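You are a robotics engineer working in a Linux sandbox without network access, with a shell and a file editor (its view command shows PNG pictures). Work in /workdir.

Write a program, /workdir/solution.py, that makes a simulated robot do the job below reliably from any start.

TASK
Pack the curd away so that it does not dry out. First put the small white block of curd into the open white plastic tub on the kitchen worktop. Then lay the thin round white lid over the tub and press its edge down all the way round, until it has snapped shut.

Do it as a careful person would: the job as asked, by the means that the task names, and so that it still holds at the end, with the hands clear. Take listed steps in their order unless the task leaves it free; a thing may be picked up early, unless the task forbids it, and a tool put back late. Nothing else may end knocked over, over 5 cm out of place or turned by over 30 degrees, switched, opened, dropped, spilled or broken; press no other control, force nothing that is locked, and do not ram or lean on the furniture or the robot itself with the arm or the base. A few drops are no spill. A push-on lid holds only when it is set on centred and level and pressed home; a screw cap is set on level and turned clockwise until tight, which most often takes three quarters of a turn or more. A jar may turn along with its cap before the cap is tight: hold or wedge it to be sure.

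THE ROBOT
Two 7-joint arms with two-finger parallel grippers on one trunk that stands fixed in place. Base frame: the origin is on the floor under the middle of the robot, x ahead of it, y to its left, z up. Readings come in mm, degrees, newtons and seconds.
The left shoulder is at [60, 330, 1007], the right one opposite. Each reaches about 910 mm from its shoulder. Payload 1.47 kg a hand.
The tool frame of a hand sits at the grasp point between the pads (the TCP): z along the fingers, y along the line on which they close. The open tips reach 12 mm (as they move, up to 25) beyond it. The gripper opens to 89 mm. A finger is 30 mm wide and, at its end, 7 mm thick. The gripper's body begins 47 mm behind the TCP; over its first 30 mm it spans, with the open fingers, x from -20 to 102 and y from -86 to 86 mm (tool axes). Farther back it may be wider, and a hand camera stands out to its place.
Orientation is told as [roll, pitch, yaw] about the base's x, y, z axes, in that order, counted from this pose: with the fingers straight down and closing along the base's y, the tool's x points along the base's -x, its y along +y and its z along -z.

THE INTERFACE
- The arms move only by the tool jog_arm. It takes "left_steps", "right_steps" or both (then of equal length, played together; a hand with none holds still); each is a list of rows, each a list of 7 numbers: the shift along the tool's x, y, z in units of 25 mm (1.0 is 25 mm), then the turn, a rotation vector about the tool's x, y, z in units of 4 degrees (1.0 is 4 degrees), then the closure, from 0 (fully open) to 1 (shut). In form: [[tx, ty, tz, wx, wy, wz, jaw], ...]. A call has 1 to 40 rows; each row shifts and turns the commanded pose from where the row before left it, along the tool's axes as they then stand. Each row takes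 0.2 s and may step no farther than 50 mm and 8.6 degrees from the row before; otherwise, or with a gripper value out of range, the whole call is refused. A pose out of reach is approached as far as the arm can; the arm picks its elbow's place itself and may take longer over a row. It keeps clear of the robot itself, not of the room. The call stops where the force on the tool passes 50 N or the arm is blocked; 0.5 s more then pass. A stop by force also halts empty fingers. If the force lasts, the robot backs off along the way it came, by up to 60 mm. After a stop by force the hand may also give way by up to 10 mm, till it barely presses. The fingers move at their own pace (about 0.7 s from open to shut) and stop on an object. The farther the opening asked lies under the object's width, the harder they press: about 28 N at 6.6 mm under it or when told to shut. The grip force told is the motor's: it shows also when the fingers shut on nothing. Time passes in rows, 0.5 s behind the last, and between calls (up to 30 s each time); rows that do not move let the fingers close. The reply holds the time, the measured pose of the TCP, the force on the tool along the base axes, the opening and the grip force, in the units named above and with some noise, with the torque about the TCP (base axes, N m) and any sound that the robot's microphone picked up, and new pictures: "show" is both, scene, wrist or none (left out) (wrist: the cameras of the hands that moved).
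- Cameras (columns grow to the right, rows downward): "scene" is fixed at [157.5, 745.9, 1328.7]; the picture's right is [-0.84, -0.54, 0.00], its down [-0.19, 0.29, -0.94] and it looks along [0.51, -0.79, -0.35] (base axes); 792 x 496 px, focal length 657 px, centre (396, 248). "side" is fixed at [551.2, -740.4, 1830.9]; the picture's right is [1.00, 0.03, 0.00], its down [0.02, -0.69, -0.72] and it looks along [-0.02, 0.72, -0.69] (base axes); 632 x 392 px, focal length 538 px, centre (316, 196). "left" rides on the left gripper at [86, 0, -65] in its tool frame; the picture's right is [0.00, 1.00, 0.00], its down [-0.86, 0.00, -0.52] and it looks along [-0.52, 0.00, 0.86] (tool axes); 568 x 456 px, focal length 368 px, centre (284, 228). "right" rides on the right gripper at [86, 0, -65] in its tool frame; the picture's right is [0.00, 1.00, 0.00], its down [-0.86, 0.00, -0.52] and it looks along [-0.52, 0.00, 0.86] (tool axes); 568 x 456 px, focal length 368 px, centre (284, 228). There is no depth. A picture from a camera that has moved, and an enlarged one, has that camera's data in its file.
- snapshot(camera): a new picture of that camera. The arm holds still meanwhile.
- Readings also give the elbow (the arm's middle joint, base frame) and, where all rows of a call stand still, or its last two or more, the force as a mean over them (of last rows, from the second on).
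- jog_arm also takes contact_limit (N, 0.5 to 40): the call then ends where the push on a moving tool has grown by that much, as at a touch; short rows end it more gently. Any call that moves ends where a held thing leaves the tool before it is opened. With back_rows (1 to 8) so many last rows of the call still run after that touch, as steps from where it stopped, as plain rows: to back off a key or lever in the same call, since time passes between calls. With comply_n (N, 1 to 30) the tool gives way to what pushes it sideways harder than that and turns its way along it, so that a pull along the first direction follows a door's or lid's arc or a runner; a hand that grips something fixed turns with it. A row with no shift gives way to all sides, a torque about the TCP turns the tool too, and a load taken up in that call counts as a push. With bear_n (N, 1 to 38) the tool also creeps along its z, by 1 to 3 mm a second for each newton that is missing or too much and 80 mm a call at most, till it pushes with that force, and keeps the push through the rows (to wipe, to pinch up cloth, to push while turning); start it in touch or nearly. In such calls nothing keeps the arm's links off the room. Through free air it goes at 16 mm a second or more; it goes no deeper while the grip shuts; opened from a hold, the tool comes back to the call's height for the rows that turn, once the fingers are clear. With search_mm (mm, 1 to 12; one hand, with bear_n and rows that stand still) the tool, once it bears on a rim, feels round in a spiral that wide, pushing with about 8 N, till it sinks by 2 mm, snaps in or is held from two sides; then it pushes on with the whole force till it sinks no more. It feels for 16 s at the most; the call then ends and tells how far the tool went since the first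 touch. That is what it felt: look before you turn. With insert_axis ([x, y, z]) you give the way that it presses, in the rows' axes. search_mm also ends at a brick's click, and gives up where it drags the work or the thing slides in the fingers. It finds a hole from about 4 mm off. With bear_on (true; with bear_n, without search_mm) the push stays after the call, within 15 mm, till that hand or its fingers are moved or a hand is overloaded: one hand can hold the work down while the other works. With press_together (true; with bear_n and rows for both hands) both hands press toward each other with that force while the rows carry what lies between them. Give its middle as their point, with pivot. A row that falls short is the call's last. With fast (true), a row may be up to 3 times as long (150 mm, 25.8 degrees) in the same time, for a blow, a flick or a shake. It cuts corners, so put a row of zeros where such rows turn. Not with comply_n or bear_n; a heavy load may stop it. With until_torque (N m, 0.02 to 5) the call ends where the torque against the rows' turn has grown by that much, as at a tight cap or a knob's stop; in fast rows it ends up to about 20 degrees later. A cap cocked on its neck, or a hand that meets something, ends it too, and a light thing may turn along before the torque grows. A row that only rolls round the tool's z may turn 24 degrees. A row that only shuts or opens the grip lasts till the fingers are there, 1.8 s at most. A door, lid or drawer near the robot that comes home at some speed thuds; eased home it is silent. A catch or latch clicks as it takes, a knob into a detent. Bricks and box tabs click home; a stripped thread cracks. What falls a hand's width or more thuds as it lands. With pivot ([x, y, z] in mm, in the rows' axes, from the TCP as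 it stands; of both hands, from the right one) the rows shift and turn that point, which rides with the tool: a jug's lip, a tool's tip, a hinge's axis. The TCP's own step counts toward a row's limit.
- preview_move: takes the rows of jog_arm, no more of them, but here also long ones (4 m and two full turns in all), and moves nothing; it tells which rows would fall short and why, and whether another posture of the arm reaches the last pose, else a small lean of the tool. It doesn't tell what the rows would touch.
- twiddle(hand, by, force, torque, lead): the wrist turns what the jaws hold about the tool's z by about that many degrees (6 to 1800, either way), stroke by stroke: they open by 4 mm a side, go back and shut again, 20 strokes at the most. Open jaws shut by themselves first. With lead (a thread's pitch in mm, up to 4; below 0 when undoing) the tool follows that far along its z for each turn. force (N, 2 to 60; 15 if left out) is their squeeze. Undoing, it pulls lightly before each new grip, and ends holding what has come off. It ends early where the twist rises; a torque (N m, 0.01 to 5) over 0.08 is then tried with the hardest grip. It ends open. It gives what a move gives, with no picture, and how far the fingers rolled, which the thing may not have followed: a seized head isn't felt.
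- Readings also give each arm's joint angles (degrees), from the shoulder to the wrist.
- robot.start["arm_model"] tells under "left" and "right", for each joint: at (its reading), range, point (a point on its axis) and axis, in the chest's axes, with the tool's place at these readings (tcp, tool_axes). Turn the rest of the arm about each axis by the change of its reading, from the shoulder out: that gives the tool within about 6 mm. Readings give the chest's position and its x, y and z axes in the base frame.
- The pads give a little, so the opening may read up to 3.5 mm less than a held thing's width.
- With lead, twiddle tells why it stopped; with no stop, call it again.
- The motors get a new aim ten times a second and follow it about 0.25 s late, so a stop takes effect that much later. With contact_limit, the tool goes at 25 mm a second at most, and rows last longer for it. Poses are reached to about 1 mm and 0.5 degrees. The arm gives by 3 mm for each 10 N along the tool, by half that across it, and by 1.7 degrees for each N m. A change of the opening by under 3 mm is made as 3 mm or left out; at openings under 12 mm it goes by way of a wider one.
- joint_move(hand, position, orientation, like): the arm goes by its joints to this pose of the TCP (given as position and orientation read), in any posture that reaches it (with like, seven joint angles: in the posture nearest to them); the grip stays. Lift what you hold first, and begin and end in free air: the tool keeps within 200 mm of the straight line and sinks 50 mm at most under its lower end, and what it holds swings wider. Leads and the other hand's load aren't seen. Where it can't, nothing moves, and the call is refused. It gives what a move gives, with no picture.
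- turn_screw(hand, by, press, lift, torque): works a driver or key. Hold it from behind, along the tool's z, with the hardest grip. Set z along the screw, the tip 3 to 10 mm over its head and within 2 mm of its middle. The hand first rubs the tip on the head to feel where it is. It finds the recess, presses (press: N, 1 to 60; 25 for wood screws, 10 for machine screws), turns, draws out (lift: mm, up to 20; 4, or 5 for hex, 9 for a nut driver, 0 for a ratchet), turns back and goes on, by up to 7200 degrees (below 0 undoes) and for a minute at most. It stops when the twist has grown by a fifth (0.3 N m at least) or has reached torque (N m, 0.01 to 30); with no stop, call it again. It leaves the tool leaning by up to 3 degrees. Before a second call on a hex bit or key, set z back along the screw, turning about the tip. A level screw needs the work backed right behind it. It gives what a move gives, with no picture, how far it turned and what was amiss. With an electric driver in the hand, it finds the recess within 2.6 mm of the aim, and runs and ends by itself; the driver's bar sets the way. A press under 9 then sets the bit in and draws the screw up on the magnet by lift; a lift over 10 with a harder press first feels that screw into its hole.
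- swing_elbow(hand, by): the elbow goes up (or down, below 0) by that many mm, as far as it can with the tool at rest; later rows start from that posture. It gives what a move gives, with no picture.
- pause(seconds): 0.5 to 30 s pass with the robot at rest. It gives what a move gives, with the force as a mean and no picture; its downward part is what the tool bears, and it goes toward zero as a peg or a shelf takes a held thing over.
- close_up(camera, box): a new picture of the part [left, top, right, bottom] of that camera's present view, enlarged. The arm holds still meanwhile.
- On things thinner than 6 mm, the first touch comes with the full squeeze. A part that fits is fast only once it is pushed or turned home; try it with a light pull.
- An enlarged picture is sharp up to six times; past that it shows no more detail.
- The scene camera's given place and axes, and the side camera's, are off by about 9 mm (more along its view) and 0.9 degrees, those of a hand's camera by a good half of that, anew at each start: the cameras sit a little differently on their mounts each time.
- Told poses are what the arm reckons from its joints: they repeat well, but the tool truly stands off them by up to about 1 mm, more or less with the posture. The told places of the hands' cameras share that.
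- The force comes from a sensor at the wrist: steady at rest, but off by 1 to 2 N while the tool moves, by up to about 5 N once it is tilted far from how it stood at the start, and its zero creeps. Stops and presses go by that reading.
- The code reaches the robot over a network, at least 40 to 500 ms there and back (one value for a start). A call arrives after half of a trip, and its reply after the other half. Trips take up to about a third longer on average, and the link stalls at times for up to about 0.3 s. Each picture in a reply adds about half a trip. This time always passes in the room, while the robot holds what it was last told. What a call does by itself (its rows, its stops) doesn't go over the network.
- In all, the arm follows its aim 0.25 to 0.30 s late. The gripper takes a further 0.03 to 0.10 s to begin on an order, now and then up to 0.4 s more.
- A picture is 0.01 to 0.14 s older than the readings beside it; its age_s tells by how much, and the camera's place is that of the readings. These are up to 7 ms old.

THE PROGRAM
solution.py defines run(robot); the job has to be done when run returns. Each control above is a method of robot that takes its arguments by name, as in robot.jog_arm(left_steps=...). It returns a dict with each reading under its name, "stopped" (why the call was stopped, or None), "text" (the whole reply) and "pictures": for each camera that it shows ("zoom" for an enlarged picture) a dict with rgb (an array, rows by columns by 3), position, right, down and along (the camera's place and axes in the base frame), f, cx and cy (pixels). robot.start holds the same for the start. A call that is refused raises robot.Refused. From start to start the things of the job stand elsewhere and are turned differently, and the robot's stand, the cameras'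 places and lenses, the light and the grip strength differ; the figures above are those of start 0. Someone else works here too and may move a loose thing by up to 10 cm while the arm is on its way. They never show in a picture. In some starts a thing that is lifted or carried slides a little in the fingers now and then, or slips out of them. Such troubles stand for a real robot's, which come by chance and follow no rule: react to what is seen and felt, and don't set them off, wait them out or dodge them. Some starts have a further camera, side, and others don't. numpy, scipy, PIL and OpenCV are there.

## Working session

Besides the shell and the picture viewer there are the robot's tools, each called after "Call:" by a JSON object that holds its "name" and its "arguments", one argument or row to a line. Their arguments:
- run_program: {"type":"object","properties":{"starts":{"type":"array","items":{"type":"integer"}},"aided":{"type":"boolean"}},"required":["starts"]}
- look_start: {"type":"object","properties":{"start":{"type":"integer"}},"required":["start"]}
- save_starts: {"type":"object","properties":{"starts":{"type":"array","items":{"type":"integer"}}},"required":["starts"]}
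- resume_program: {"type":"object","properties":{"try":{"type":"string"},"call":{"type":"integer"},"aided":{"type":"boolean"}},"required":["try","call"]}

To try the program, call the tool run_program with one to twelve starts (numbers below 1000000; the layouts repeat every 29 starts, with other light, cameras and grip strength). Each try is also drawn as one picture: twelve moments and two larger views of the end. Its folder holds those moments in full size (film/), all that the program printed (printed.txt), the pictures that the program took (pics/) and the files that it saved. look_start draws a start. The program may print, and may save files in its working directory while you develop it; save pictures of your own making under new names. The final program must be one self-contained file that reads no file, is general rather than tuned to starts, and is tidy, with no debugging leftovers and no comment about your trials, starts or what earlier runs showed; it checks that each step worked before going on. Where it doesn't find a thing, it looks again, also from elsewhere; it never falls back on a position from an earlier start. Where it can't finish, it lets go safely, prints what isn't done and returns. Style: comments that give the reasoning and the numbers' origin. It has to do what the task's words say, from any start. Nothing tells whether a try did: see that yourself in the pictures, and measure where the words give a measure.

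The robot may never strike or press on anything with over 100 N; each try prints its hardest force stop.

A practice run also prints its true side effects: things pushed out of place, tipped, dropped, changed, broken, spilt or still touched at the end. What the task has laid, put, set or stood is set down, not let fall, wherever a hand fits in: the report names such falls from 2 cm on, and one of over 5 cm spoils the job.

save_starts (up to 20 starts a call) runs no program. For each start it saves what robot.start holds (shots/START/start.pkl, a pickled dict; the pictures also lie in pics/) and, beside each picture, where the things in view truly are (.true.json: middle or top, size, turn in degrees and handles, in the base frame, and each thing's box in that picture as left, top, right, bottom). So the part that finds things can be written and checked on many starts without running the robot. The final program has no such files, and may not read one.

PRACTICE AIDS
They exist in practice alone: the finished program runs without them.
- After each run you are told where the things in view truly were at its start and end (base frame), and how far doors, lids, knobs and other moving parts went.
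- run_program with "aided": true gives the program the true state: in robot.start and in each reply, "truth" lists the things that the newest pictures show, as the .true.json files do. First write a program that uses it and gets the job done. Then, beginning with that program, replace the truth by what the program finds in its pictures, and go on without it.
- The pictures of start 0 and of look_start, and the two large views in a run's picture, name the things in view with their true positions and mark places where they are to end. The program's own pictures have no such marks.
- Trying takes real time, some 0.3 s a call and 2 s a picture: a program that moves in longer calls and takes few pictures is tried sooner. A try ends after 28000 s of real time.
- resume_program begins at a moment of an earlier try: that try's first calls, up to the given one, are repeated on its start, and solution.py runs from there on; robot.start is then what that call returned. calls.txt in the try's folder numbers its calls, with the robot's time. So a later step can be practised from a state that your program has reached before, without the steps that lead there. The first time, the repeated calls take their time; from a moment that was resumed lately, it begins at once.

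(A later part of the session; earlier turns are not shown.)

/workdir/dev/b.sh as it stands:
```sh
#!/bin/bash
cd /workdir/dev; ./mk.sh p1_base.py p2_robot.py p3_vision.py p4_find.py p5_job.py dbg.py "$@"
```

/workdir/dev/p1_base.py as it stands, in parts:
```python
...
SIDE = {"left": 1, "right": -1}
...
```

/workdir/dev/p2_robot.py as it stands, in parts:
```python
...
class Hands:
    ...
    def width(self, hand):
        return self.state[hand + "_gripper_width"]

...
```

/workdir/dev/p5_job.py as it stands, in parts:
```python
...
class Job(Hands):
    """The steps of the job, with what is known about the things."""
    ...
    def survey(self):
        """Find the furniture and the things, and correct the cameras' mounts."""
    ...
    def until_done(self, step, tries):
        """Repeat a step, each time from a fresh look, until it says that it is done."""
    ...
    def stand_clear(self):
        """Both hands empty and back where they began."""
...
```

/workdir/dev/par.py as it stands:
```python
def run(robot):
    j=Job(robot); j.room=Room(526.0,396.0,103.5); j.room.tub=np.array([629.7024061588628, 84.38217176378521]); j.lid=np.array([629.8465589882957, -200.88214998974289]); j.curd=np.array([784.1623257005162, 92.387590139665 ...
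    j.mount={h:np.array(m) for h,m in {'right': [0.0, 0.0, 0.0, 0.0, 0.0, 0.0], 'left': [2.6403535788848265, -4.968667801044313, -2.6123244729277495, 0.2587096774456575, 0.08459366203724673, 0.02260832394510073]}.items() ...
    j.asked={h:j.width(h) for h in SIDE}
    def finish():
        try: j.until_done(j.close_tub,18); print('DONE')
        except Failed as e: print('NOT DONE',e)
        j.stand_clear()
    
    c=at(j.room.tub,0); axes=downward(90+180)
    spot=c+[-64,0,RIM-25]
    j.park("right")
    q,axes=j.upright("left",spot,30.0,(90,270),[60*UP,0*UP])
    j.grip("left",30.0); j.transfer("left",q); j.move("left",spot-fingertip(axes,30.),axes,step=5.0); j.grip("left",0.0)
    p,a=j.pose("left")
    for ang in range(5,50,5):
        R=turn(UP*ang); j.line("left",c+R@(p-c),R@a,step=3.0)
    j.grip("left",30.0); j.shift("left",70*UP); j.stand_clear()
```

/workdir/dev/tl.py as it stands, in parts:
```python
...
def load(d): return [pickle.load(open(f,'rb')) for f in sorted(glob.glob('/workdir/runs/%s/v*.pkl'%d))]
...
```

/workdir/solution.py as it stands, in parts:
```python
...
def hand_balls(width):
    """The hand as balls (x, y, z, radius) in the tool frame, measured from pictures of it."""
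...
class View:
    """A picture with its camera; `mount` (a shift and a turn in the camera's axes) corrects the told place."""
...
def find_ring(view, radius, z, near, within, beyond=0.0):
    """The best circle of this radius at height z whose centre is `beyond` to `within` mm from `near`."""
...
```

Call:
{"name": "run_program", "arguments": {
  "starts": [3013,3014,3015,3016,3017,3018,3019,3020,3021,3022,3023,3024]
}}

```text
start 3013: the program ran to its end; ended at 388 s after 216 calls; force stops 0; side effects: none; picture: runs/073_start3013/film.png
truly, at the start (base frame, mm): curd block middle [628.0, 374.0, 850.0], turned 35.0 degrees; cream tub middle [641.0, 146.0, 891.0], turned 152.0 degrees; honey jar lid middle [610.0, 575.0, 936.0], turned -120.0 degrees; honey jar middle [610.0, 575.0, 883.0], turned -120.0 degrees
truly, at the end (base frame, mm): curd block middle [633.0, 151.0, 854.0], turned 30.0 degrees; cream tub middle [644.0, 144.0, 891.0], turned 154.0 degrees; honey jar lid middle [610.0, 575.0, 936.0], turned -120.0 degrees; cream tub cap middle [644.0, 144.0, 951.0], turned 179.0 degrees; honey jar middle [610.0, 575.0, 883.0], turned -120.0 degrees
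truly, parts that move: far kitchen drawer slides from 0 (shut) to 343 (open) mm: 0 at the start, 0 to 0 on the way, 0 at the end; stereo tuning knob turns from 0 (shut) to 270 (open) degrees: 0 at the start, 0 to 0 on the way, 0 at the end; stereo volume knob turns from 0 (shut) to 240 (open) degrees: 0 at the start, 0 to 0 on the way, 0 at the end; far cassette flap turns from 0 (shut) to 38 (open) degrees: -0 at the start, -0 to -0 on the way, -0 at the end; stereo power knob turns from 0 (shut) to 70 (open) degrees: 0 at the start, 0 to 0 on the way, 0 at the end; near cassette flap turns from 0 (shut) to 38 (open) degrees: -0 at the start, -0 to -0 on the way, -0 at the end; middle kitchen drawer slides from 0 (shut) to 343 (open) mm: 0 at the start, 0 to 0 on the way, 0 at the end; near kitchen drawer slides from 0 (shut) to 343 (open) mm: 0 at the start, 0 to 0 on the way, 0 at the end
Trying again: the curd is no longer where it was.
The curd is in the tub; the lid has snapped shut and is pressed down all the way round.

start 3014: the program ran to its end; ended at 549 s after 269 calls; force stops 0; side effects: none; picture: runs/073_start3014/film.png
truly, at the start (base frame, mm): curd block middle [699.0, 347.0, 850.0], turned -103.0 degrees; cream tub middle [670.0, 139.0, 891.0], turned 168.0 degrees
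truly, at the end (base frame, mm): curd block middle [650.0, 115.0, 854.0], turned -82.0 degrees; cream tub middle [672.0, 130.0, 891.0], turned 159.0 degrees
truly, parts that move: far kitchen drawer slides from 0 (shut) to 343 (open) mm: 0 at the start, 0 to 0 on the way, 0 at the end; stereo tuning knob turns from 0 (shut) to 270 (open) degrees: 0 at the start, 0 to 0 on the way, 0 at the end; stereo volume knob turns from 0 (shut) to 240 (open) degrees: 0 at the start, 0 to 0 on the way, 0 at the end; far cassette flap turns from 0 (shut) to 38 (open) degrees: -0 at the start, -0 to -0 on the way, -0 at the end; stereo power knob turns from 0 (shut) to 70 (open) degrees: 0 at the start, 0 to 0 on the way, 0 at the end; near cassette flap turns from 0 (shut) to 38 (open) degrees: -0 at the start, -0 to -0 on the way, -0 at the end; middle kitchen drawer slides from 0 (shut) to 343 (open) mm: 0 at the start, 0 to 0 on the way, 0 at the end; near kitchen drawer slides from 0 (shut) to 343 (open) mm: 0 at the start, 0 to 0 on the way, 0 at the end
Trying again: what the left hand held slipped out.
The curd is in the tub; the lid has snapped shut and is pressed down all the way round.

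start 3015: the program ran to its end; ended at 391 s after 186 calls; force stops 0; side effects: cheese tub was pushed out of place; picture: runs/073_start3015/film.png
truly, at the start (base frame, mm): curd block middle [742.0, 340.0, 850.0], turned -165.0 degrees; cream tub middle [664.0, 207.0, 891.0], turned -168.0 degrees; honey jar lid middle [610.0, 587.0, 936.0], turned -120.0 degrees
truly, at the end (base frame, mm): curd block middle [669.0, 276.0, 854.0], turned -60.0 degrees; cheese tub top [661.0, 288.0, 834.0], turned -168.0 degrees; cream tub middle [661.0, 288.0, 891.0], turned -168.0 degrees; honey jar lid middle [610.0, 587.0, 936.0], turned -120.0 degrees
truly, parts that move: far kitchen drawer slides from 0 (shut) to 343 (open) mm: 0 at the start, 0 to 0 on the way, 0 at the end; stereo tuning knob turns from 0 (shut) to 270 (open) degrees: 0 at the start, 0 to 0 on the way, 0 at the end; stereo volume knob turns from 0 (shut) to 240 (open) degrees: 0 at the start, 0 to 0 on the way, 0 at the end; far cassette flap turns from 0 (shut) to 38 (open) degrees: -0 at the start, -0 to -0 on the way, -0 at the end; stereo power knob turns from 0 (shut) to 70 (open) degrees: 0 at the start, 0 to 0 on the way, 0 at the end; near cassette flap turns from 0 (shut) to 38 (open) degrees: -0 at the start, -0 to -0 on the way, -0 at the end; middle kitchen drawer slides from 0 (shut) to 343 (open) mm: 0 at the start, 0 to 0 on the way, 0 at the end; near kitchen drawer slides from 0 (shut) to 343 (open) mm: 0 at the start, 0 to 0 on the way, 0 at the end
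Trying again: the tub is no longer where it was.
The curd is in the tub; the lid has snapped shut and is pressed down all the way round.

start 3016: the program ran to its end; ended at 324 s after 171 calls; force stops 0; side effects: none; picture: runs/073_start3016/film.png
truly, at the start (base frame, mm): curd block middle [677.0, 315.0, 850.0], turned -87.0 degrees; cream tub middle [632.0, 72.0, 891.0], turned -109.0 degrees; honey jar lid middle [610.0, 595.0, 936.0], turned -120.0 degrees; honey jar middle [610.0, 595.0, 883.0], turned -120.0 degrees; cream tub cap middle [630.0, -100.0, 835.0], turned 180.0 degrees; low crate middle [635.0, 685.0, 915.0], turned -90.0 degrees
truly, at the end (base frame, mm): curd block middle [622.0, 66.0, 854.0], turned -101.0 degrees; cream tub middle [635.0, 69.0, 891.0], turned -110.0 degrees; honey jar lid middle [610.0, 595.0, 936.0], turned -120.0 degrees; cream tub cap middle [635.0, 69.0, 951.0], turned -179.0 degrees; honey jar middle [610.0, 595.0, 883.0], turned -120.0 degrees; low crate middle [635.0, 685.0, 915.0], turned -90.0 degrees
truly, parts that move: far kitchen drawer slides from 0 (shut) to 343 (open) mm: 0 at the start, 0 to 0 on the way, 0 at the end; stereo tuning knob turns from 0 (shut) to 270 (open) degrees: 0 at the start, 0 to 0 on the way, 0 at the end; stereo volume knob turns from 0 (shut) to 240 (open) degrees: 0 at the start, 0 to 0 on the way, 0 at the end; far cassette flap turns from 0 (shut) to 38 (open) degrees: -0 at the start, -0 to -0 on the way, -0 at the end; stereo power knob turns from 0 (shut) to 70 (open) degrees: 0 at the start, 0 to 0 on the way, 0 at the end; near cassette flap turns from 0 (shut) to 38 (open) degrees: -0 at the start, -0 to -0 on the way, -0 at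 the end; middle kitchen drawer slides from 0 (shut) to 343 (open) mm: 0 at the start, 0 to 0 on the way, 0 at the end; near kitchen drawer slides from 0 (shut) to 343 (open) mm: 0 at the start, 0 to 0 on the way, 0 at the end
Trying again: the curd is no longer where it was.
The curd is in the tub; the lid has snapped shut and is pressed down all the way round.

start 3017: the program ran to its end; ended at 414 s after 213 calls; force stops 0; side effects: none; picture: runs/073_start3017/film.png
truly, at the start (base frame, mm): curd block middle [745.0, 194.0, 850.0], turned 2.0 degrees; cream tub middle [642.0, -3.0, 891.0], turned -147.0 degrees
truly, at the end (base frame, mm): curd block middle [631.0, -2.0, 854.0], turned 2.0 degrees; cream tub middle [632.0, -7.0, 891.0], turned -154.0 degrees; cream tub cap middle [632.0, -7.0, 951.0], turned -176.0 degrees
truly, parts that move: far kitchen drawer slides from 0 (shut) to 343 (open) mm: 0 at the start, 0 to 0 on the way, 0 at the end; stereo tuning knob turns from 0 (shut) to 270 (open) degrees: 0 at the start, 0 to 0 on the way, 0 at the end; stereo volume knob turns from 0 (shut) to 240 (open) degrees: 0 at the start, 0 to 0 on the way, 0 at the end; stereo power knob turns from 0 (shut) to 70 (open) degrees: 0 at the start, 0 to 0 on the way, 0 at the end; far cassette flap turns from 0 (shut) to 38 (open) degrees: -0 at the start, -0 to -0 on the way, -0 at the end; near cassette flap turns from 0 (shut) to 38 (open) degrees: -0 at the start, -0 to -0 on the way, -0 at the end; middle kitchen drawer slides from 0 (shut) to 343 (open) mm: 0 at the start, 0 to 0 on the way, 0 at the end
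The curd is in the tub; the lid has snapped shut and is pressed down all the way round.

start 3018: the program ran to its end; ended at 375 s after 162 calls; force stops 0; side effects: none; picture: runs/073_start3018/film.png
truly, at the start (base frame, mm): curd block middle [569.0, 349.0, 850.0], turned -48.0 degrees; cream tub middle [638.0, 61.0, 891.0], turned -174.0 degrees; cream tub cap middle [630.0, -150.0, 835.0], turned 180.0 degrees
truly, at the end (base frame, mm): curd block middle [654.0, 56.0, 854.0], turned -40.0 degrees; cream tub middle [640.0, 58.0, 891.0], turned -175.0 degrees; cream tub cap middle [640.0, 58.0, 951.0], turned 178.0 degrees
truly, parts that move: far kitchen drawer slides from 0 (shut) to 343 (open) mm: 0 at the start, 0 to 0 on the way, 0 at the end; stereo tuning knob turns from 0 (shut) to 270 (open) degrees: 0 at the start, 0 to 0 on the way, 0 at the end; stereo volume knob turns from 0 (shut) to 240 (open) degrees: 0 at the start, 0 to 0 on the way, 0 at the end; far cassette flap turns from 0 (shut) to 38 (open) degrees: -0 at the start, -0 to -0 on the way, -0 at the end; stereo power knob turns from 0 (shut) to 70 (open) degrees: 0 at the start, 0 to 0 on the way, 0 at the end; near cassette flap turns from 0 (shut) to 38 (open) degrees: -0 at the start, -0 to -0 on the way, -0 at the end; middle kitchen drawer slides from 0 (shut) to 343 (open) mm: 0 at the start, 0 to 0 on the way, 0 at the end
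The curd is in the tub; the lid has snapped shut and is pressed down all the way round.

start 3019: the program ran to its end; ended at 360 s after 201 calls; force stops 0; side effects: none; picture: runs/073_start3019/film.png
truly, at the start (base frame, mm): curd block middle [619.0, 267.0, 850.0], turned 180.0 degrees; cream tub middle [648.0, 125.0, 891.0], turned 33.0 degrees
truly, at the end (base frame, mm): curd block middle [648.0, 112.0, 854.0], turned 179.0 degrees; cream tub middle [654.0, 121.0, 891.0], turned 32.0 degrees
truly, parts that move: far kitchen drawer slides from 0 (shut) to 343 (open) mm: 0 at the start, 0 to 0 on the way, 0 at the end; stereo tuning knob turns from 0 (shut) to 270 (open) degrees: 0 at the start, 0 to 0 on the way, 0 at the end; stereo volume knob turns from 0 (shut) to 240 (open) degrees: 0 at the start, 0 to 0 on the way, 0 at the end; stereo power knob turns from 0 (shut) to 70 (open) degrees: 0 at the start, 0 to 0 on the way, 0 at the end; far cassette flap turns from 0 (shut) to 38 (open) degrees: -0 at the start, -0 to -0 on the way, -0 at the end; near cassette flap turns from 0 (shut) to 38 (open) degrees: -0 at the start, -0 to -0 on the way, -0 at the end; middle kitchen drawer slides from 0 (shut) to 343 (open) mm: 0 at the start, 0 to 0 on the way, 0 at the end
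The curd is in the tub; the lid has snapped shut and is pressed down all the way round.

start 3020: the program ran to its end; ended at 318 s after 181 calls; force stops 0; side effects: none; picture: runs/073_start3020/film.png
truly, at the start (base frame, mm): curd block middle [648.0, 327.0, 850.0], turned 108.0 degrees; cream tub middle [605.0, 157.0, 891.0], turned -31.0 degrees
truly, at the end (base frame, mm): curd block middle [637.0, 154.0, 854.0], turned 135.0 degrees; cream tub middle [609.0, 152.0, 891.0], turned -29.0 degrees; cream tub cap middle [609.0, 152.0, 952.0], turned -178.0 degrees
truly, parts that move: far kitchen drawer slides from 0 (shut) to 343 (open) mm: 0 at the start, 0 to 0 on the way, 0 at the end; stereo tuning knob turns from 0 (shut) to 270 (open) degrees: 0 at the start, 0 to 0 on the way, 0 at the end; stereo volume knob turns from 0 (shut) to 240 (open) degrees: 0 at the start, 0 to 0 on the way, 0 at the end; far cassette flap turns from 0 (shut) to 38 (open) degrees: -0 at the start, -0 to -0 on the way, -0 at the end; stereo power knob turns from 0 (shut) to 70 (open) degrees: 0 at the start, 0 to 0 on the way, 0 at the end; near cassette flap turns from 0 (shut) to 38 (open) degrees: -0 at the start, -0 to -0 on the way, -0 at the end; middle kitchen drawer slides from 0 (shut) to 343 (open) mm: 0 at the start, 0 to 0 on the way, 0 at the end
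Trying again: the curd is no longer where it was.
The curd is in the tub; the lid has snapped shut and is pressed down all the way round.

start 3021: the program ran to its end; ended at 355 s after 182 calls; force stops 0; side effects: none; picture: runs/073_start3021/film.png
truly, at the start (base frame, mm): curd block middle [820.0, 85.0, 850.0], turned -23.0 degrees; cream tub middle [575.0, 26.0, 891.0], turned 180.0 degrees
truly, at the end (base frame, mm): curd block middle [574.0, 41.0, 854.0], turned -41.0 degrees; cream tub middle [576.0, 22.0, 891.0], turned -179.0 degrees; cream tub cap middle [576.0, 23.0, 952.0], turned -179.0 degrees
truly, parts that move: stereo tuning knob turns from 0 (shut) to 270 (open) degrees: 0 at the start, 0 to 0 on the way, 0 at the end; far kitchen drawer slides from 0 (shut) to 343 (open) mm: 0 at the start, 0 to 0 on the way, 0 at the end; stereo volume knob turns from 0 (shut) to 240 (open) degrees: 0 at the start, 0 to 0 on the way, 0 at the end; stereo power knob turns from 0 (shut) to 70 (open) degrees: 0 at the start, 0 to 0 on the way, 0 at the end; far cassette flap turns from 0 (shut) to 38 (open) degrees: -0 at the start, -0 to -0 on the way, -0 at the end; near cassette flap turns from 0 (shut) to 38 (open) degrees: -0 at the start, -0 to -0 on the way, -0 at the end; middle kitchen drawer slides from 0 (shut) to 343 (open) mm: 0 at the start, 0 to 0 on the way, 0 at the end
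The curd is in the tub; the lid has snapped shut and is pressed down all the way round.

start 3022: the program ran to its end; ended at 298 s after 163 calls; force stops 0; side effects: none; picture: runs/073_start3022/film.png
truly, at the start (base frame, mm): curd block middle [701.0, 295.0, 850.0], turned 91.0 degrees; cream tub middle [686.0, 129.0, 891.0], turned 82.0 degrees
truly, at the end (base frame, mm): curd block middle [686.0, 129.0, 854.0], turned 109.0 degrees; cream tub middle [686.0, 128.0, 891.0], turned 83.0 degrees
truly, parts that move: far kitchen drawer slides from 0 (shut) to 343 (open) mm: 0 at the start, 0 to 0 on the way, 0 at the end; stereo tuning knob turns from 0 (shut) to 270 (open) degrees: 0 at the start, 0 to 0 on the way, 0 at the end; stereo volume knob turns from 0 (shut) to 240 (open) degrees: 0 at the start, 0 to 0 on the way, 0 at the end; far cassette flap turns from 0 (shut) to 38 (open) degrees: -0 at the start, -0 to -0 on the way, -0 at the end; stereo power knob turns from 0 (shut) to 70 (open) degrees: 0 at the start, 0 to 0 on the way, 0 at the end; near cassette flap turns from 0 (shut) to 38 (open) degrees: -0 at the start, -0 to -0 on the way, -0 at the end; middle kitchen drawer slides from 0 (shut) to 343 (open) mm: 0 at the start, 0 to 0 on the way, 0 at the end
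The curd is in the tub; the lid has snapped shut and is pressed down all the way round.

start 3023: the program ran to its end; ended at 496 s after 258 calls; force stops 0; side effects: none; picture: runs/073_start3023/film.png
truly, at the start (base frame, mm): curd block middle [662.0, 349.0, 850.0], turned -4.0 degrees; cream tub middle [612.0, 57.0, 891.0], turned 46.0 degrees; honey jar lid middle [610.0, 566.0, 936.0], turned -120.0 degrees; honey jar middle [610.0, 566.0, 883.0], turned -120.0 degrees; low crate middle [635.0, 656.0, 915.0], turned -90.0 degrees
truly, at the end (base frame, mm): curd block middle [604.0, 26.0, 854.0], turned -13.0 degrees; cream tub middle [600.0, 51.0, 891.0], turned 43.0 degrees; honey jar lid middle [610.0, 566.0, 936.0], turned -120.0 degrees; cream tub cap middle [601.0, 50.0, 952.0], turned 177.0 degrees; honey jar middle [610.0, 566.0, 883.0], turned -120.0 degrees; low crate middle [635.0, 656.0, 915.0], turned -90.0 degrees
truly, parts that move: far kitchen drawer slides from 0 (shut) to 343 (open) mm: 0 at the start, 0 to 0 on the way, 0 at the end; stereo tuning knob turns from 0 (shut) to 270 (open) degrees: 0 at the start, 0 to 0 on the way, 0 at the end; stereo volume knob turns from 0 (shut) to 240 (open) degrees: 0 at the start, 0 to 0 on the way, 0 at the end; far cassette flap turns from 0 (shut) to 38 (open) degrees: -0 at the start, -0 to -0 on the way, -0 at the end; stereo power knob turns from 0 (shut) to 70 (open) degrees: 0 at the start, 0 to 0 on the way, 0 at the end; near cassette flap turns from 0 (shut) to 38 (open) degrees: -0 at the start, -0 to -0 on the way, -0 at the end; middle kitchen drawer slides from 0 (shut) to 343 (open) mm: 0 at the start, 0 to 0 on the way, 0 at the end; near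 kitchen drawer slides from 0 (shut) to 343 (open) mm: 0 at the start, 0 to 0 on the way, 0 at the end
Trying again: the curd is no longer where it was.
The curd is in the tub; the lid has snapped shut and is pressed down all the way round.

start 3024: the program ran to its end; ended at 351 s after 182 calls; force stops 0; side effects: none; picture: runs/073_start3024/film.png
truly, at the start (base frame, mm): curd block middle [677.0, 315.0, 850.0], turned 38.0 degrees; cheese tub top [661.0, 103.0, 834.0], turned -2.0 degrees; cream tub middle [661.0, 103.0, 891.0], turned -2.0 degrees
truly, at the end (base frame, mm): curd block middle [688.0, 104.0, 854.0], turned 17.0 degrees; cheese tub top [662.0, 103.0, 834.0], turned -2.0 degrees; cream tub middle [662.0, 103.0, 891.0], turned -2.0 degrees; cream tub cap middle [662.0, 103.0, 951.0], turned -180.0 degrees
truly, parts that move: far kitchen drawer slides from 0 (shut) to 343 (open) mm: 0 at the start, 0 to 0 on the way, 0 at the end; stereo tuning knob turns from 0 (shut) to 270 (open) degrees: 0 at the start, 0 to 0 on the way, 0 at the end; stereo volume knob turns from 0 (shut) to 240 (open) degrees: 0 at the start, 0 to 0 on the way, 0 at the end; far cassette flap turns from 0 (shut) to 38 (open) degrees: -0 at the start, -0 to -0 on the way, -0 at the end; stereo power knob turns from 0 (shut) to 70 (open) degrees: 0 at the start, 0 to 0 on the way, 0 at the end; near cassette flap turns from 0 (shut) to 38 (open) degrees: -0 at the start, -0 to -0 on the way, -0 at the end; middle kitchen drawer slides from 0 (shut) to 343 (open) mm: 0 at the start, 0 to 0 on the way, 0 at the end; near kitchen drawer slides from 0 (shut) to 343 (open) mm: 0 at the start, 0 to 0 on the way, 0 at the end
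Trying again: the curd is no longer where it was.
The curd is in the tub; the lid has snapped shut and is pressed down all the way round.
```

View /workdir/runs/073_start3015/film.png

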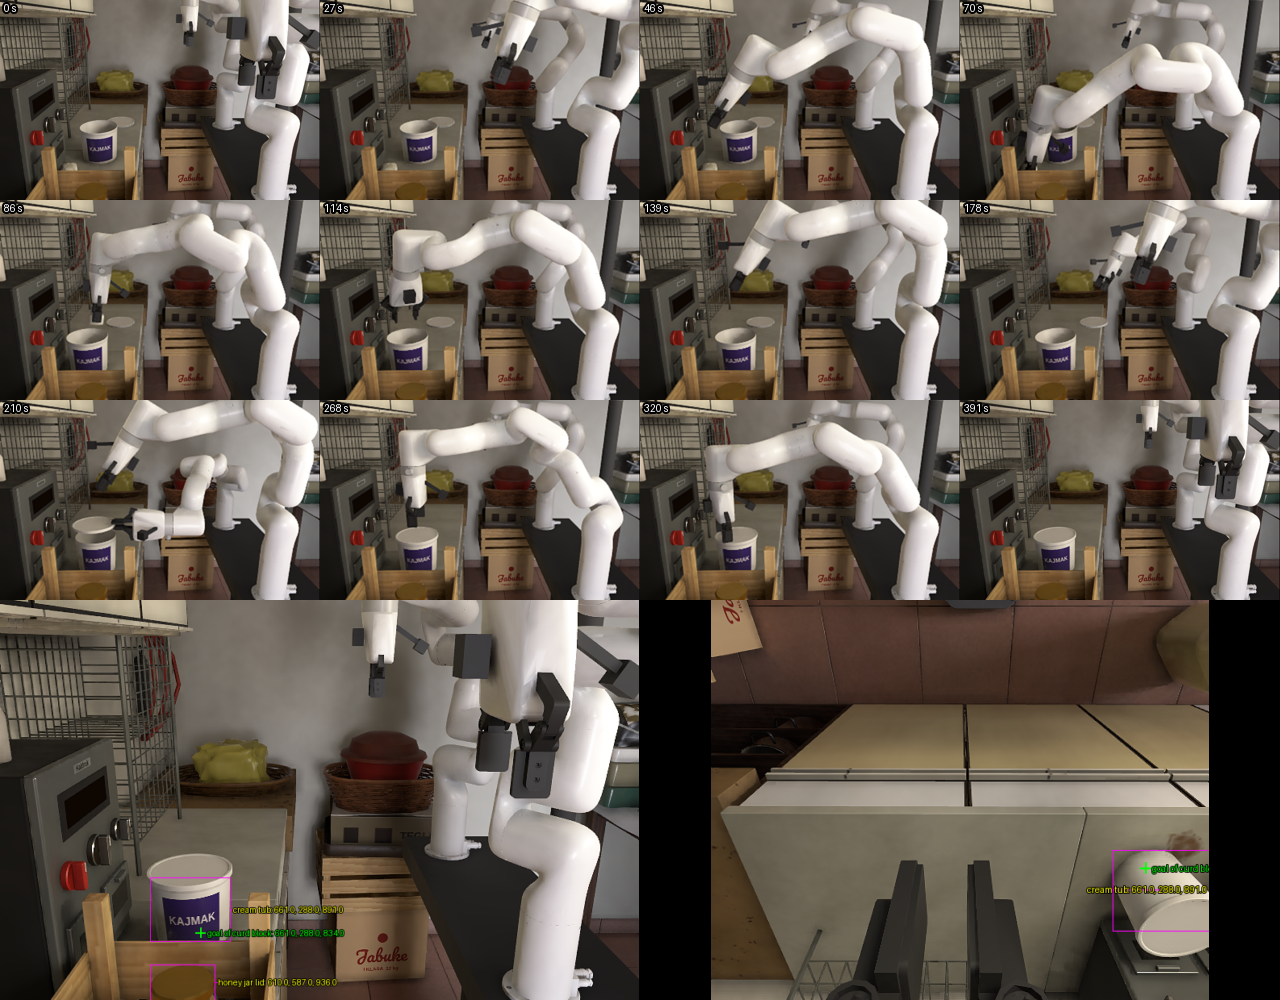

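```bash
cd /workdir; cat runs/073_start3015/calls.txt | head -80 | tr '\n' ';'; ls runs/073_start3015/pics | tr '\n' ' '; cat dev/t46.py; for r in 065_start1022 071_start1025 072_start2011; do echo $r; grep -o "tub [0-9.,-]* t[0-9]* y[0-9.-]*" runs/$r/log.txt | uniq | sed -n '1,6p;$p'; done
```

```text
1 4.1 s joint_move;2 4.3 s snapshot;3 7.5 s joint_move;4 7.8 s snapshot;5 10.6 s joint_move;6 12.1 s joint_move;7 12.4 s snapshot;8 15.4 s joint_move;9 15.7 s snapshot;10 20.4 s joint_move;11 20.7 s snapshot;12 23.7 s joint_move;13 24.0 s snapshot;14 27.3 s joint_move;15 29.0 s joint_move;16 29.3 s snapshot;17 32.1 s joint_move;18 32.4 s snapshot;19 36.6 s joint_move;20 36.9 s snapshot;21 39.7 s joint_move;22 40.0 s snapshot;23 42.0 s joint_move;24 42.3 s snapshot;25 43.9 s joint_move;26 44.2 s snapshot;27 46.2 s jog_arm;28 48.5 s joint_move;29 52.6 s joint_move;30 53.9 s jog_arm;31 54.1 s snapshot;32 58.5 s jog_arm;33 60.2 s jog_arm;34 61.8 s jog_arm;35 63.1 s pause;36 64.4 s pause;37 65.7 s pause;38 67.3 s jog_arm;39 68.9 s jog_arm;40 70.2 s pause;41 71.5 s pause;42 72.8 s pause;43 74.1 s jog_arm;44 75.3 s pause;45 77.4 s jog_arm;46 80.4 s jog_arm;47 83.6 s jog_arm;48 85.5 s jog_arm;49 85.8 s snapshot;50 89.8 s joint_move;51 90.1 s snapshot;52 92.3 s joint_move;53 92.6 s snapshot;54 97.1 s jog_arm;55 99.0 s jog_arm;56 99.3 s snapshot;57 102.8 s jog_arm;58 103.2 s snapshot;59 106.2 s jog_arm;60 108.2 s jog_arm;61 109.7 s jog_arm;62 111.1 s jog_arm;63 113.8 s jog_arm;64 116.3 s joint_move;65 118.2 s jog_arm;66 118.5 s snapshot;67 119.0 s snapshot;68 119.5 s snapshot;69 123.4 s jog_arm;70 126.2 s joint_move;71 130.0 s jog_arm;72 133.2 s jog_arm;73 134.5 s jog_arm;74 136.3 s jog_arm;75 139.1 s joint_move;76 141.5 s jog_arm;77 141.8 s snapshot;78 143.4 s joint_move;79 143.7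 s snapshot;80 144.9 s joint_move;000_left.json 000_left.png 000_right.json 000_right.png 000_scene.json 000_scene.png 000_side.json 000_side.png 002_right.json 002_right.png 005_left.json 005_left.png 008_right.json 008_right.png 011_right.json 011_right.png 014_right.json 014_right.png 016_right.json 016_right.png 020_left.json 020_left.png 022_left.json 022_left.png 025_left.json 025_left.png 028_left.json 028_left.png 030_left.json 030_left.png 032_left.json 032_left.png 039_left.json 039_left.png 063_left.json 063_left.png 065_left.json 065_left.png 068_left.json 068_left.png 072_left.json 072_left.png 074_left.json 074_left.png 084_left.json 084_left.png 085_left.json 085_left.png 086_left.json 086_left.png 098_left.json 098_left.png 100_left.json 100_left.png 102_left.json 102_left.png 106_right.json 106_right.png 118_right.json 118_right.png 121_right.json 121_right.png 124_left.json 124_left.png 136_left.json 136_left.png 141_left.json 141_left.png 149_left.json 149_left.png 151_left.json 151_left.png 163_left.json 163_left.png 171_left.json 171_left.png 179_left.json 179_left.png 188_left.json 188_left.png 196_left.json 196_left.png 204_left.json 204_left.png 212_left.json 212_left.png 220_left.json 220_left.png 222_left.json 222_left.png import sys,glob,cv2,numpy as np
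d=glob.glob('/workdir/runs/'+sys.argv[1])[-1]; fs=sorted(glob.glob(d+'/pics/*.png'))[int(sys.argv[2]):int(sys.argv[3])]
ims=[]
for f in fs:
    im=cv2.resize(cv2.imread(f),(284,228),interpolation=cv2.INTER_AREA); cv2.putText(im,f.split('/')[-1][:-4],(3,14),0,.5,(0,255,255),1); ims.append(im)
while len(ims)%5: ims.append(ims[0]*0)
cv2.imwrite('/tmp/a.png',np.vstack([np.hstack(ims[i:i+5]) for i in range(0,len(ims),5)]))
065_start1022
tub 612.0,57.0,891.0 t0 y46.0
tub 664.0,-6.0,891.0 t0 y46.0
tub 668.0,-5.0,891.0 t0 y48.0
tub 668.0,-6.0,891.0 t0 y48.0
tub 664.0,-6.0,891.0 t0 y47.0
tub 665.0,-6.0,891.0 t0 y47.0
tub 667.0,-8.0,891.0 t0 y47.0
071_start1025
tub 747.0,-57.0,891.0 t0 y102.0
tub 720.0,11.0,891.0 t0 y100.0
tub 721.0,12.0,891.0 t0 y100.0
tub 717.0,14.0,891.0 t0 y101.0
tub 716.0,14.0,891.0 t0 y101.0
tub 717.0,14.0,891.0 t0 y101.0
tub 718.0,14.0,891.0 t0 y100.0
072_start2011
tub 747.0,-57.0,891.0 t0 y102.0
tub 745.0,-58.0,891.0 t0 y100.0
tub 744.0,-58.0,891.0 t0 y101.0
tub 744.0,-58.0,891.0 t0 y100.0
tub 737.0,-57.0,891.0 t0 y100.0
tub 736.0,-59.0,891.0 t0 y105.0
tub 734.0,-64.0,891.0 t0 y97.0
```

```bash
cd /workdir/dev; cat > /tmp/m.py <<'E'
import sys,json,glob,numpy as np,cv2
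sys.path.insert(0,'/workdir')
import solution as S
d='/workdir/runs/073_start3015/pics/'
print(open(d+'020_left.json').read()[:600])
def view(n):
    j=json.load(open(d+n+'.json')); p={k:np.array(v) if isinstance(v,list) else v for k,v in j.items()}
    p['rgb']=cv2.imread(d+n+'.png')[...,::-1]
    return S.View(p,np.zeros(6),S.hand_balls(89.0))
for n in ['020','030','063','065','068','072','084','085','086','098','100','102','124']:
    v=view(n+'_left'); r=S.find_ring(v,S.TUB_R,S.RIM,np.array([664,250.]),150)
    print(n,r.centre.round(1),round(r.share,2))
E
python3 /tmp/m.py; python3 t46.py 073_start3015 15 35
```

```text
{"position": [663.1, 201.6, 1232.2], "right": [-0.2058, -0.9786, -0.0028], "down": [-0.9786, 0.2058, -0.0014], "along": [0.002, 0.0025, -1.0], "f": 368.3, "cx": 284.0, "cy": 228.0, "age_s": 0.024}
020 [663.6 203.1] 1.0
030 [663.5 203.1] 1.0
063 [666.9 238.2] 0.34
065 [686.  287.1] 0.84
068 [685.5 289.1] 0.77
072 [683.1 289.3] 0.72
084 [685.  288.9] 1.0
085 [685. 289.] 1.0
086 [685. 289.] 1.0
098 [658.6 285.1] 1.0
100 [658.  284.6] 1.0
102 [658.  284.6] 1.0
124 [658.4 284.7] 1.0
```

View /tmp/a.png

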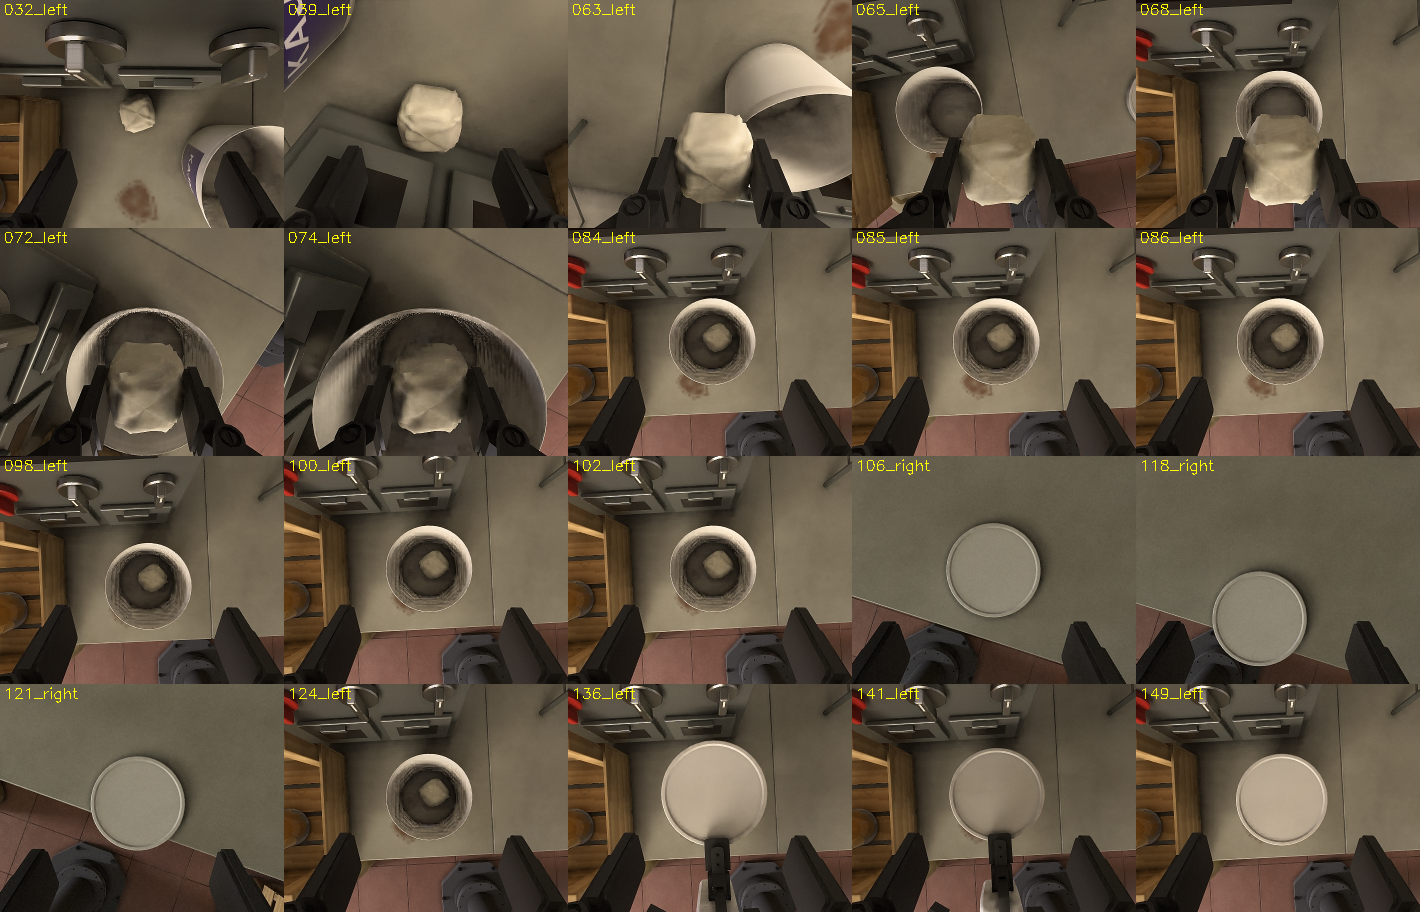

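```bash
cd /workdir; printf 'def run(robot):\n    robot.pause(seconds=1.0)\n' > solution.py; sed -n 60,80p runs/073_start3015/calls.txt
```

```text
60 108.2 s jog_arm
61 109.7 s jog_arm
62 111.1 s jog_arm
63 113.8 s jog_arm
64 116.3 s joint_move
65 118.2 s jog_arm
66 118.5 s snapshot
67 119.0 s snapshot
68 119.5 s snapshot
69 123.4 s jog_arm
70 126.2 s joint_move
71 130.0 s jog_arm
72 133.2 s jog_arm
73 134.5 s jog_arm
74 136.3 s jog_arm
75 139.1 s joint_move
76 141.5 s jog_arm
77 141.8 s snapshot
78 143.4 s joint_move
79 143.7 s snapshot
80 144.9 s joint_move
```

Call:
{"name": "resume_program", "arguments": {
  "try": "073_start3015",
  "call": 68
}}

```text
start 3015: the program ran to its end; ended at 122 s after 1 calls; force stops 0; side effects: none; picture: runs/074_start3015/film.png
truly, at the start (base frame, mm): curd block middle [742.0, 340.0, 850.0], turned -165.0 degrees; cream tub middle [664.0, 207.0, 891.0], turned -168.0 degrees; honey jar lid middle [610.0, 587.0, 936.0], turned -120.0 degrees
truly, at the end (base frame, mm): curd block middle [692.0, 280.0, 854.0], turned -59.0 degrees; cheese tub top [685.0, 293.0, 834.0], turned -168.0 degrees; cream tub middle [685.0, 293.0, 891.0], turned -168.0 degrees; stereo tuning knob middle [777.0, 272.0, 1020.0], turned to 0.0 degrees (shut 0.0, open 270.0); stereo volume knob middle [778.0, 367.0, 1020.0], turned to 0.0 degrees (shut 0.0, open 240.0); stereo power knob middle [777.0, 462.0, 1020.0], turned to 0.0 degrees (shut 0.0, open 70.0); far cassette flap middle [781.0, 302.0, 911.0], turned to -0.0 degrees (shut 0.0, open 38.0); glue bottle middle [880.0, 417.0, 1215.0], turned 180.0 degrees; near cassette flap middle [781.0, 432.0, 911.0], turned to -0.0 degrees (shut 0.0, open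 38.0); stereo middle [919.0, 367.0, 998.0], turned -90.0 degrees; honey jar lid middle [610.0, 587.0, 936.0], turned -120.0 degrees; honey jar middle [610.0, 587.0, 883.0], turned -120.0 degrees; middle kitchen drawer middle [708.0, 160.0, 725.0], slid to 0.0 (shut 0.0, open 343.0)
truly, parts that move: far kitchen drawer slides from 0 (shut) to 343 (open) mm: 0 at the start, 0 to 0 on the way, 0 at the end; stereo tuning knob turns from 0 (shut) to 270 (open) degrees: 0 at the start, 0 to 0 on the way, 0 at the end; stereo volume knob turns from 0 (shut) to 240 (open) degrees: 0 at the start, 0 to 0 on the way, 0 at the end; far cassette flap turns from 0 (shut) to 38 (open) degrees: -0 at the start, -0 to -0 on the way, -0 at the end; stereo power knob turns from 0 (shut) to 70 (open) degrees: 0 at the start, 0 to 0 on the way, 0 at the end; near cassette flap turns from 0 (shut) to 38 (open) degrees: -0 at the start, -0 to -0 on the way, -0 at the end; middle kitchen drawer slides from 0 (shut) to 343 (open) mm: 0 at the start, 0 to 0 on the way, 0 at the end; near kitchen drawer slides from 0 (shut) to 343 (open) mm: 0 at the start, 0 to 0 on the way, 0 at the end
```

Call:
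{"name": "resume_program", "arguments": {
  "try": "073_start3015",
  "call": 77
}}

```text
start 3015: the program ran to its end; ended at 144 s after 1 calls; force stops 0; side effects: cheese tub was pushed out of place; picture: runs/075_start3015/film.png
truly, at the start (base frame, mm): curd block middle [742.0, 340.0, 850.0], turned -165.0 degrees; cream tub middle [664.0, 207.0, 891.0], turned -168.0 degrees; honey jar lid middle [610.0, 587.0, 936.0], turned -120.0 degrees
truly, at the end (base frame, mm): curd block middle [666.0, 276.0, 854.0], turned -60.0 degrees; cheese tub top [658.0, 288.0, 834.0], turned -168.0 degrees; cream tub middle [658.0, 288.0, 891.0], turned -168.0 degrees; stereo tuning knob middle [777.0, 272.0, 1020.0], turned to 0.0 degrees (shut 0.0, open 270.0); stereo volume knob middle [778.0, 367.0, 1020.0], turned to 0.0 degrees (shut 0.0, open 240.0); stereo power knob middle [777.0, 462.0, 1020.0], turned to 0.0 degrees (shut 0.0, open 70.0); far cassette flap middle [781.0, 302.0, 911.0], turned to -0.0 degrees (shut 0.0, open 38.0); glue bottle middle [880.0, 417.0, 1215.0], turned 180.0 degrees; near cassette flap middle [781.0, 432.0, 911.0], turned to -0.0 degrees (shut 0.0, open 38.0); stereo middle [919.0, 367.0, 998.0], turned -90.0 degrees; honey jar lid middle [610.0, 587.0, 936.0], turned -120.0 degrees; honey jar middle [610.0, 587.0, 883.0], turned -120.0 degrees; middle kitchen drawer middle [708.0, 160.0, 725.0], slid to 0.0 (shut 0.0, open 343.0)
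truly, parts that move: stereo tuning knob turns from 0 (shut) to 270 (open) degrees: 0 at the start, 0 to 0 on the way, 0 at the end; stereo volume knob turns from 0 (shut) to 240 (open) degrees: 0 at the start, 0 to 0 on the way, 0 at the end; stereo power knob turns from 0 (shut) to 70 (open) degrees: 0 at the start, 0 to 0 on the way, 0 at the end; far cassette flap turns from 0 (shut) to 38 (open) degrees: -0 at the start, -0 to -0 on the way, -0 at the end; near cassette flap turns from 0 (shut) to 38 (open) degrees: -0 at the start, -0 to -0 on the way, -0 at the end; middle kitchen drawer slides from 0 (shut) to 343 (open) mm: 0 at the start, 0 to 0 on the way, 0 at the end; near kitchen drawer slides from 0 (shut) to 343 (open) mm: 0 at the start, 0 to 0 on the way, 0 at the end
```

```bash
cd /workdir/dev; cat rs.py mk.sh
```

```text
# rs.py RUN CALL 'code using j' : build a solution that restores what the job knew at that call
import sys,glob,pickle,os,numpy as np
run,call,code=sys.argv[1],int(sys.argv[2]),sys.argv[3]
vs=[pickle.load(open(f,'rb')) for f in sorted(glob.glob('/workdir/runs/%s/v*.pkl'%run)) if int(os.path.basename(f)[1:-4])<=call]
v=vs[-1]; mounts={x['hand']:list(map(float,x['mount'])) for x in vs}
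L=lambda a:'None' if a is None else 'np.array(%r)'%[float(t) for t in a]
s='''def run(robot):
    j=Job(robot); j.room=Room(%r,%r,%r); j.room.tub=%s; j.lid=%s; j.curd=%s
    j.mount={h:np.array(m) for h,m in %r.items()}
    j.asked={h:j.width(h) for h in SIDE}
    def finish():
        try: j.until_done(j.close_tub,18); print('DONE')
        except Failed as e: print('NOT DONE',e)
        j.stand_clear()
%s
'''%(v['room'][0],v['room'][1],v['room'][2]+615,L(v['room'][3]),L(v['lid']),L(v['curd']),mounts,'\n'.join('    '+l for l in code.split('\n')))
open('par.py','w').write(s); os.system('./b.sh par.py')
#!/bin/bash
cd /workdir/dev; cat "$@" > ../solution.py; python3 -m py_compile ../solution.py
```

```bash
cd /workdir/dev; cat > ex.sh <<'E'
#!/bin/bash
# ex.sh 'code using j' : resumed experiment with a fresh survey
cd /workdir/dev
python3 - "$1" <<'P'
import sys
open('par.py','w').write('''def run(robot):
    j=Job(robot); j.asked={h:j.width(h) for h in SIDE}; j.survey(); j.curd=None
    def finish():
        try: j.until_done(j.close_tub,18); print('DONE')
        except Failed as e: print('NOT DONE',e)
        j.stand_clear()
'''+'\n'.join('    '+l for l in sys.argv[1].split('\n'))+'\n')
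P
./b.sh par.py
E
chmod +x ex.sh; ./ex.sh 'j.locate_tub(); print(j.room.tub)
j.slide_tub(np.array([664,207.])-j.room.tub); j.locate_tub(); print(j.room.tub)'
```

```text
(no output)
```

Call:
{"name": "resume_program", "arguments": {
  "try": "073_start3015",
  "call": 68
}}

```text
start 3015: the program ran to its end; ended at 187 s after 35 calls; force stops 0; side effects: none; picture: runs/076_start3015/film.png
truly, at the start (base frame, mm): curd block middle [742.0, 340.0, 850.0], turned -165.0 degrees; cream tub middle [664.0, 207.0, 891.0], turned -168.0 degrees; honey jar lid middle [610.0, 587.0, 936.0], turned -120.0 degrees
truly, at the end (base frame, mm): curd block middle [676.0, 177.0, 854.0], turned -56.0 degrees; cheese tub top [668.0, 188.0, 834.0], turned -165.0 degrees; cream tub middle [668.0, 188.0, 891.0], turned -165.0 degrees; stereo tuning knob middle [777.0, 272.0, 1020.0], turned to 0.0 degrees (shut 0.0, open 270.0); stereo volume knob middle [778.0, 367.0, 1020.0], turned to 0.0 degrees (shut 0.0, open 240.0); far cassette flap middle [781.0, 302.0, 911.0], turned to -0.0 degrees (shut 0.0, open 38.0); stereo power knob middle [777.0, 462.0, 1020.0], turned to 0.0 degrees (shut 0.0, open 70.0); glue bottle middle [880.0, 417.0, 1215.0], turned 180.0 degrees; near cassette flap middle [781.0, 432.0, 911.0], turned to -0.0 degrees (shut 0.0, open 38.0); stereo middle [919.0, 367.0, 998.0], turned -90.0 degrees; middle kitchen drawer middle [708.0, 160.0, 725.0], slid to 0.0 (shut 0.0, open 343.0); honey jar lid middle [610.0, 587.0, 936.0], turned -120.0 degrees
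truly, parts that move: stereo tuning knob turns from 0 (shut) to 270 (open) degrees: 0 at the start, 0 to 0 on the way, 0 at the end; stereo volume knob turns from 0 (shut) to 240 (open) degrees: 0 at the start, 0 to 0 on the way, 0 at the end; stereo power knob turns from 0 (shut) to 70 (open) degrees: 0 at the start, 0 to 0 on the way, 0 at the end; far cassette flap turns from 0 (shut) to 38 (open) degrees: -0 at the start, -0 to -0 on the way, -0 at the end; near cassette flap turns from 0 (shut) to 38 (open) degrees: -0 at the start, -0 to -0 on the way, -0 at the end; middle kitchen drawer slides from 0 (shut) to 343 (open) mm: 0 at the start, 0 to 0 on the way, 0 at the end; far kitchen drawer slides from 0 (shut) to 343 (open) mm: 0 at the start, 0 to 0 on the way, 0 at the end; near kitchen drawer slides from 0 (shut) to 343 (open) mm: 0 at the start, 0 to 0 on the way, 0 at the end
[683.71437011 292.98902873]
[666.26143095 188.36653814]
```

```bash
cd /workdir/dev; ./ex.sh 'j.locate_tub(); print(j.room.tub); p=j.room.tub.copy()
j.slide_tub(np.array([-35,0.])); j.locate_tub(); print(j.room.tub)
j.slide_tub((p-j.room.tub)*1.15); j.locate_tub(); print(j.room.tub)'
```

```text
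(no output)
```

Call:
{"name": "resume_program", "arguments": {
  "try": "073_start3015",
  "call": 68
}}

```text
start 3015: the program crashed; ended at 185 s after 35 calls; force stops 0; side effects: cheese tub was pushed out of place; picture: runs/077_start3015/film.png
truly, at the start (base frame, mm): curd block middle [742.0, 340.0, 850.0], turned -165.0 degrees; cream tub middle [664.0, 207.0, 891.0], turned -168.0 degrees; honey jar lid middle [610.0, 587.0, 936.0], turned -120.0 degrees
truly, at the end (base frame, mm): curd block middle [654.0, 274.0, 854.0], turned -60.0 degrees; cheese tub top [645.0, 286.0, 834.0], turned -169.0 degrees; cream tub middle [645.0, 286.0, 891.0], turned -169.0 degrees; stereo tuning knob middle [777.0, 272.0, 1020.0], turned to 0.0 degrees (shut 0.0, open 270.0); stereo volume knob middle [778.0, 367.0, 1020.0], turned to 0.0 degrees (shut 0.0, open 240.0); stereo power knob middle [777.0, 462.0, 1020.0], turned to 0.0 degrees (shut 0.0, open 70.0); far cassette flap middle [781.0, 302.0, 911.0], turned to -0.0 degrees (shut 0.0, open 38.0); glue bottle middle [880.0, 417.0, 1215.0], turned 180.0 degrees; near cassette flap middle [781.0, 432.0, 911.0], turned to -0.0 degrees (shut 0.0, open 38.0); stereo middle [919.0, 367.0, 998.0], turned -90.0 degrees; honey jar lid middle [610.0, 587.0, 936.0], turned -120.0 degrees; honey jar middle [610.0, 587.0, 883.0], turned -120.0 degrees; middle kitchen drawer middle [708.0, 160.0, 725.0], slid to 0.0 (shut 0.0, open 343.0)
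truly, parts that move: stereo tuning knob turns from 0 (shut) to 270 (open) degrees: 0 at the start, 0 to 0 on the way, 0 at the end; stereo volume knob turns from 0 (shut) to 240 (open) degrees: 0 at the start, 0 to 0 on the way, 0 at the end; stereo power knob turns from 0 (shut) to 70 (open) degrees: 0 at the start, 0 to 0 on the way, 0 at the end; far cassette flap turns from 0 (shut) to 38 (open) degrees: -0 at the start, -0 to -0 on the way, -0 at the end; near cassette flap turns from 0 (shut) to 38 (open) degrees: -0 at the start, -0 to -0 on the way, -0 at the end; middle kitchen drawer slides from 0 (shut) to 343 (open) mm: 0 at the start, 0 to 0 on the way, 0 at the end; far kitchen drawer slides from 0 (shut) to 343 (open) mm: 0 at the start, 0 to 0 on the way, 0 at the end; near kitchen drawer slides from 0 (shut) to 343 (open) mm: 0 at the start, 0 to 0 on the way, 0 at the end
[683.93669945 292.7913745 ]
[643.86236305 286.26632419]
Traceback (most recent call last):
  File "solution.py", line 1692, in run
    j.slide_tub((p-j.room.tub)*1.15); j.locate_tub(); print(j.room.tub)
    ~~~~~~~~~~~^^^^^^^^^^^^^^^^^^^^^
  File "solution.py", line 1093, in slide_tub
    joints, axes = self.upright("left", spot, 0.0, heading + np.array([90, 270, 45, 135, 225, 315]),
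                   ~~~~~~~~~~~~^^^^^^^^^^^^^^^^^^^^^^^^^^^^^^^^^^^^^^^^^^^^^^^^^^^^^^^^^^^^^^^^^^^^^
  File "solution.py", line 1291, in upright
    raise OutOfReach(f"the {hand} hand does not fit at {np.round(spot[:2])}")
<run_path>.OutOfReach: the left hand does not fit at [673. 291.]
```

```bash
cd /workdir/dev; ./ex.sh 'j.locate_tub(); print(j.room.tub); p=j.room.tub.copy()
j.slide_tub(np.array([-10,0.])); j.locate_tub(); print(j.room.tub, j.room.tub-p)'
```

```text
(no output)
```

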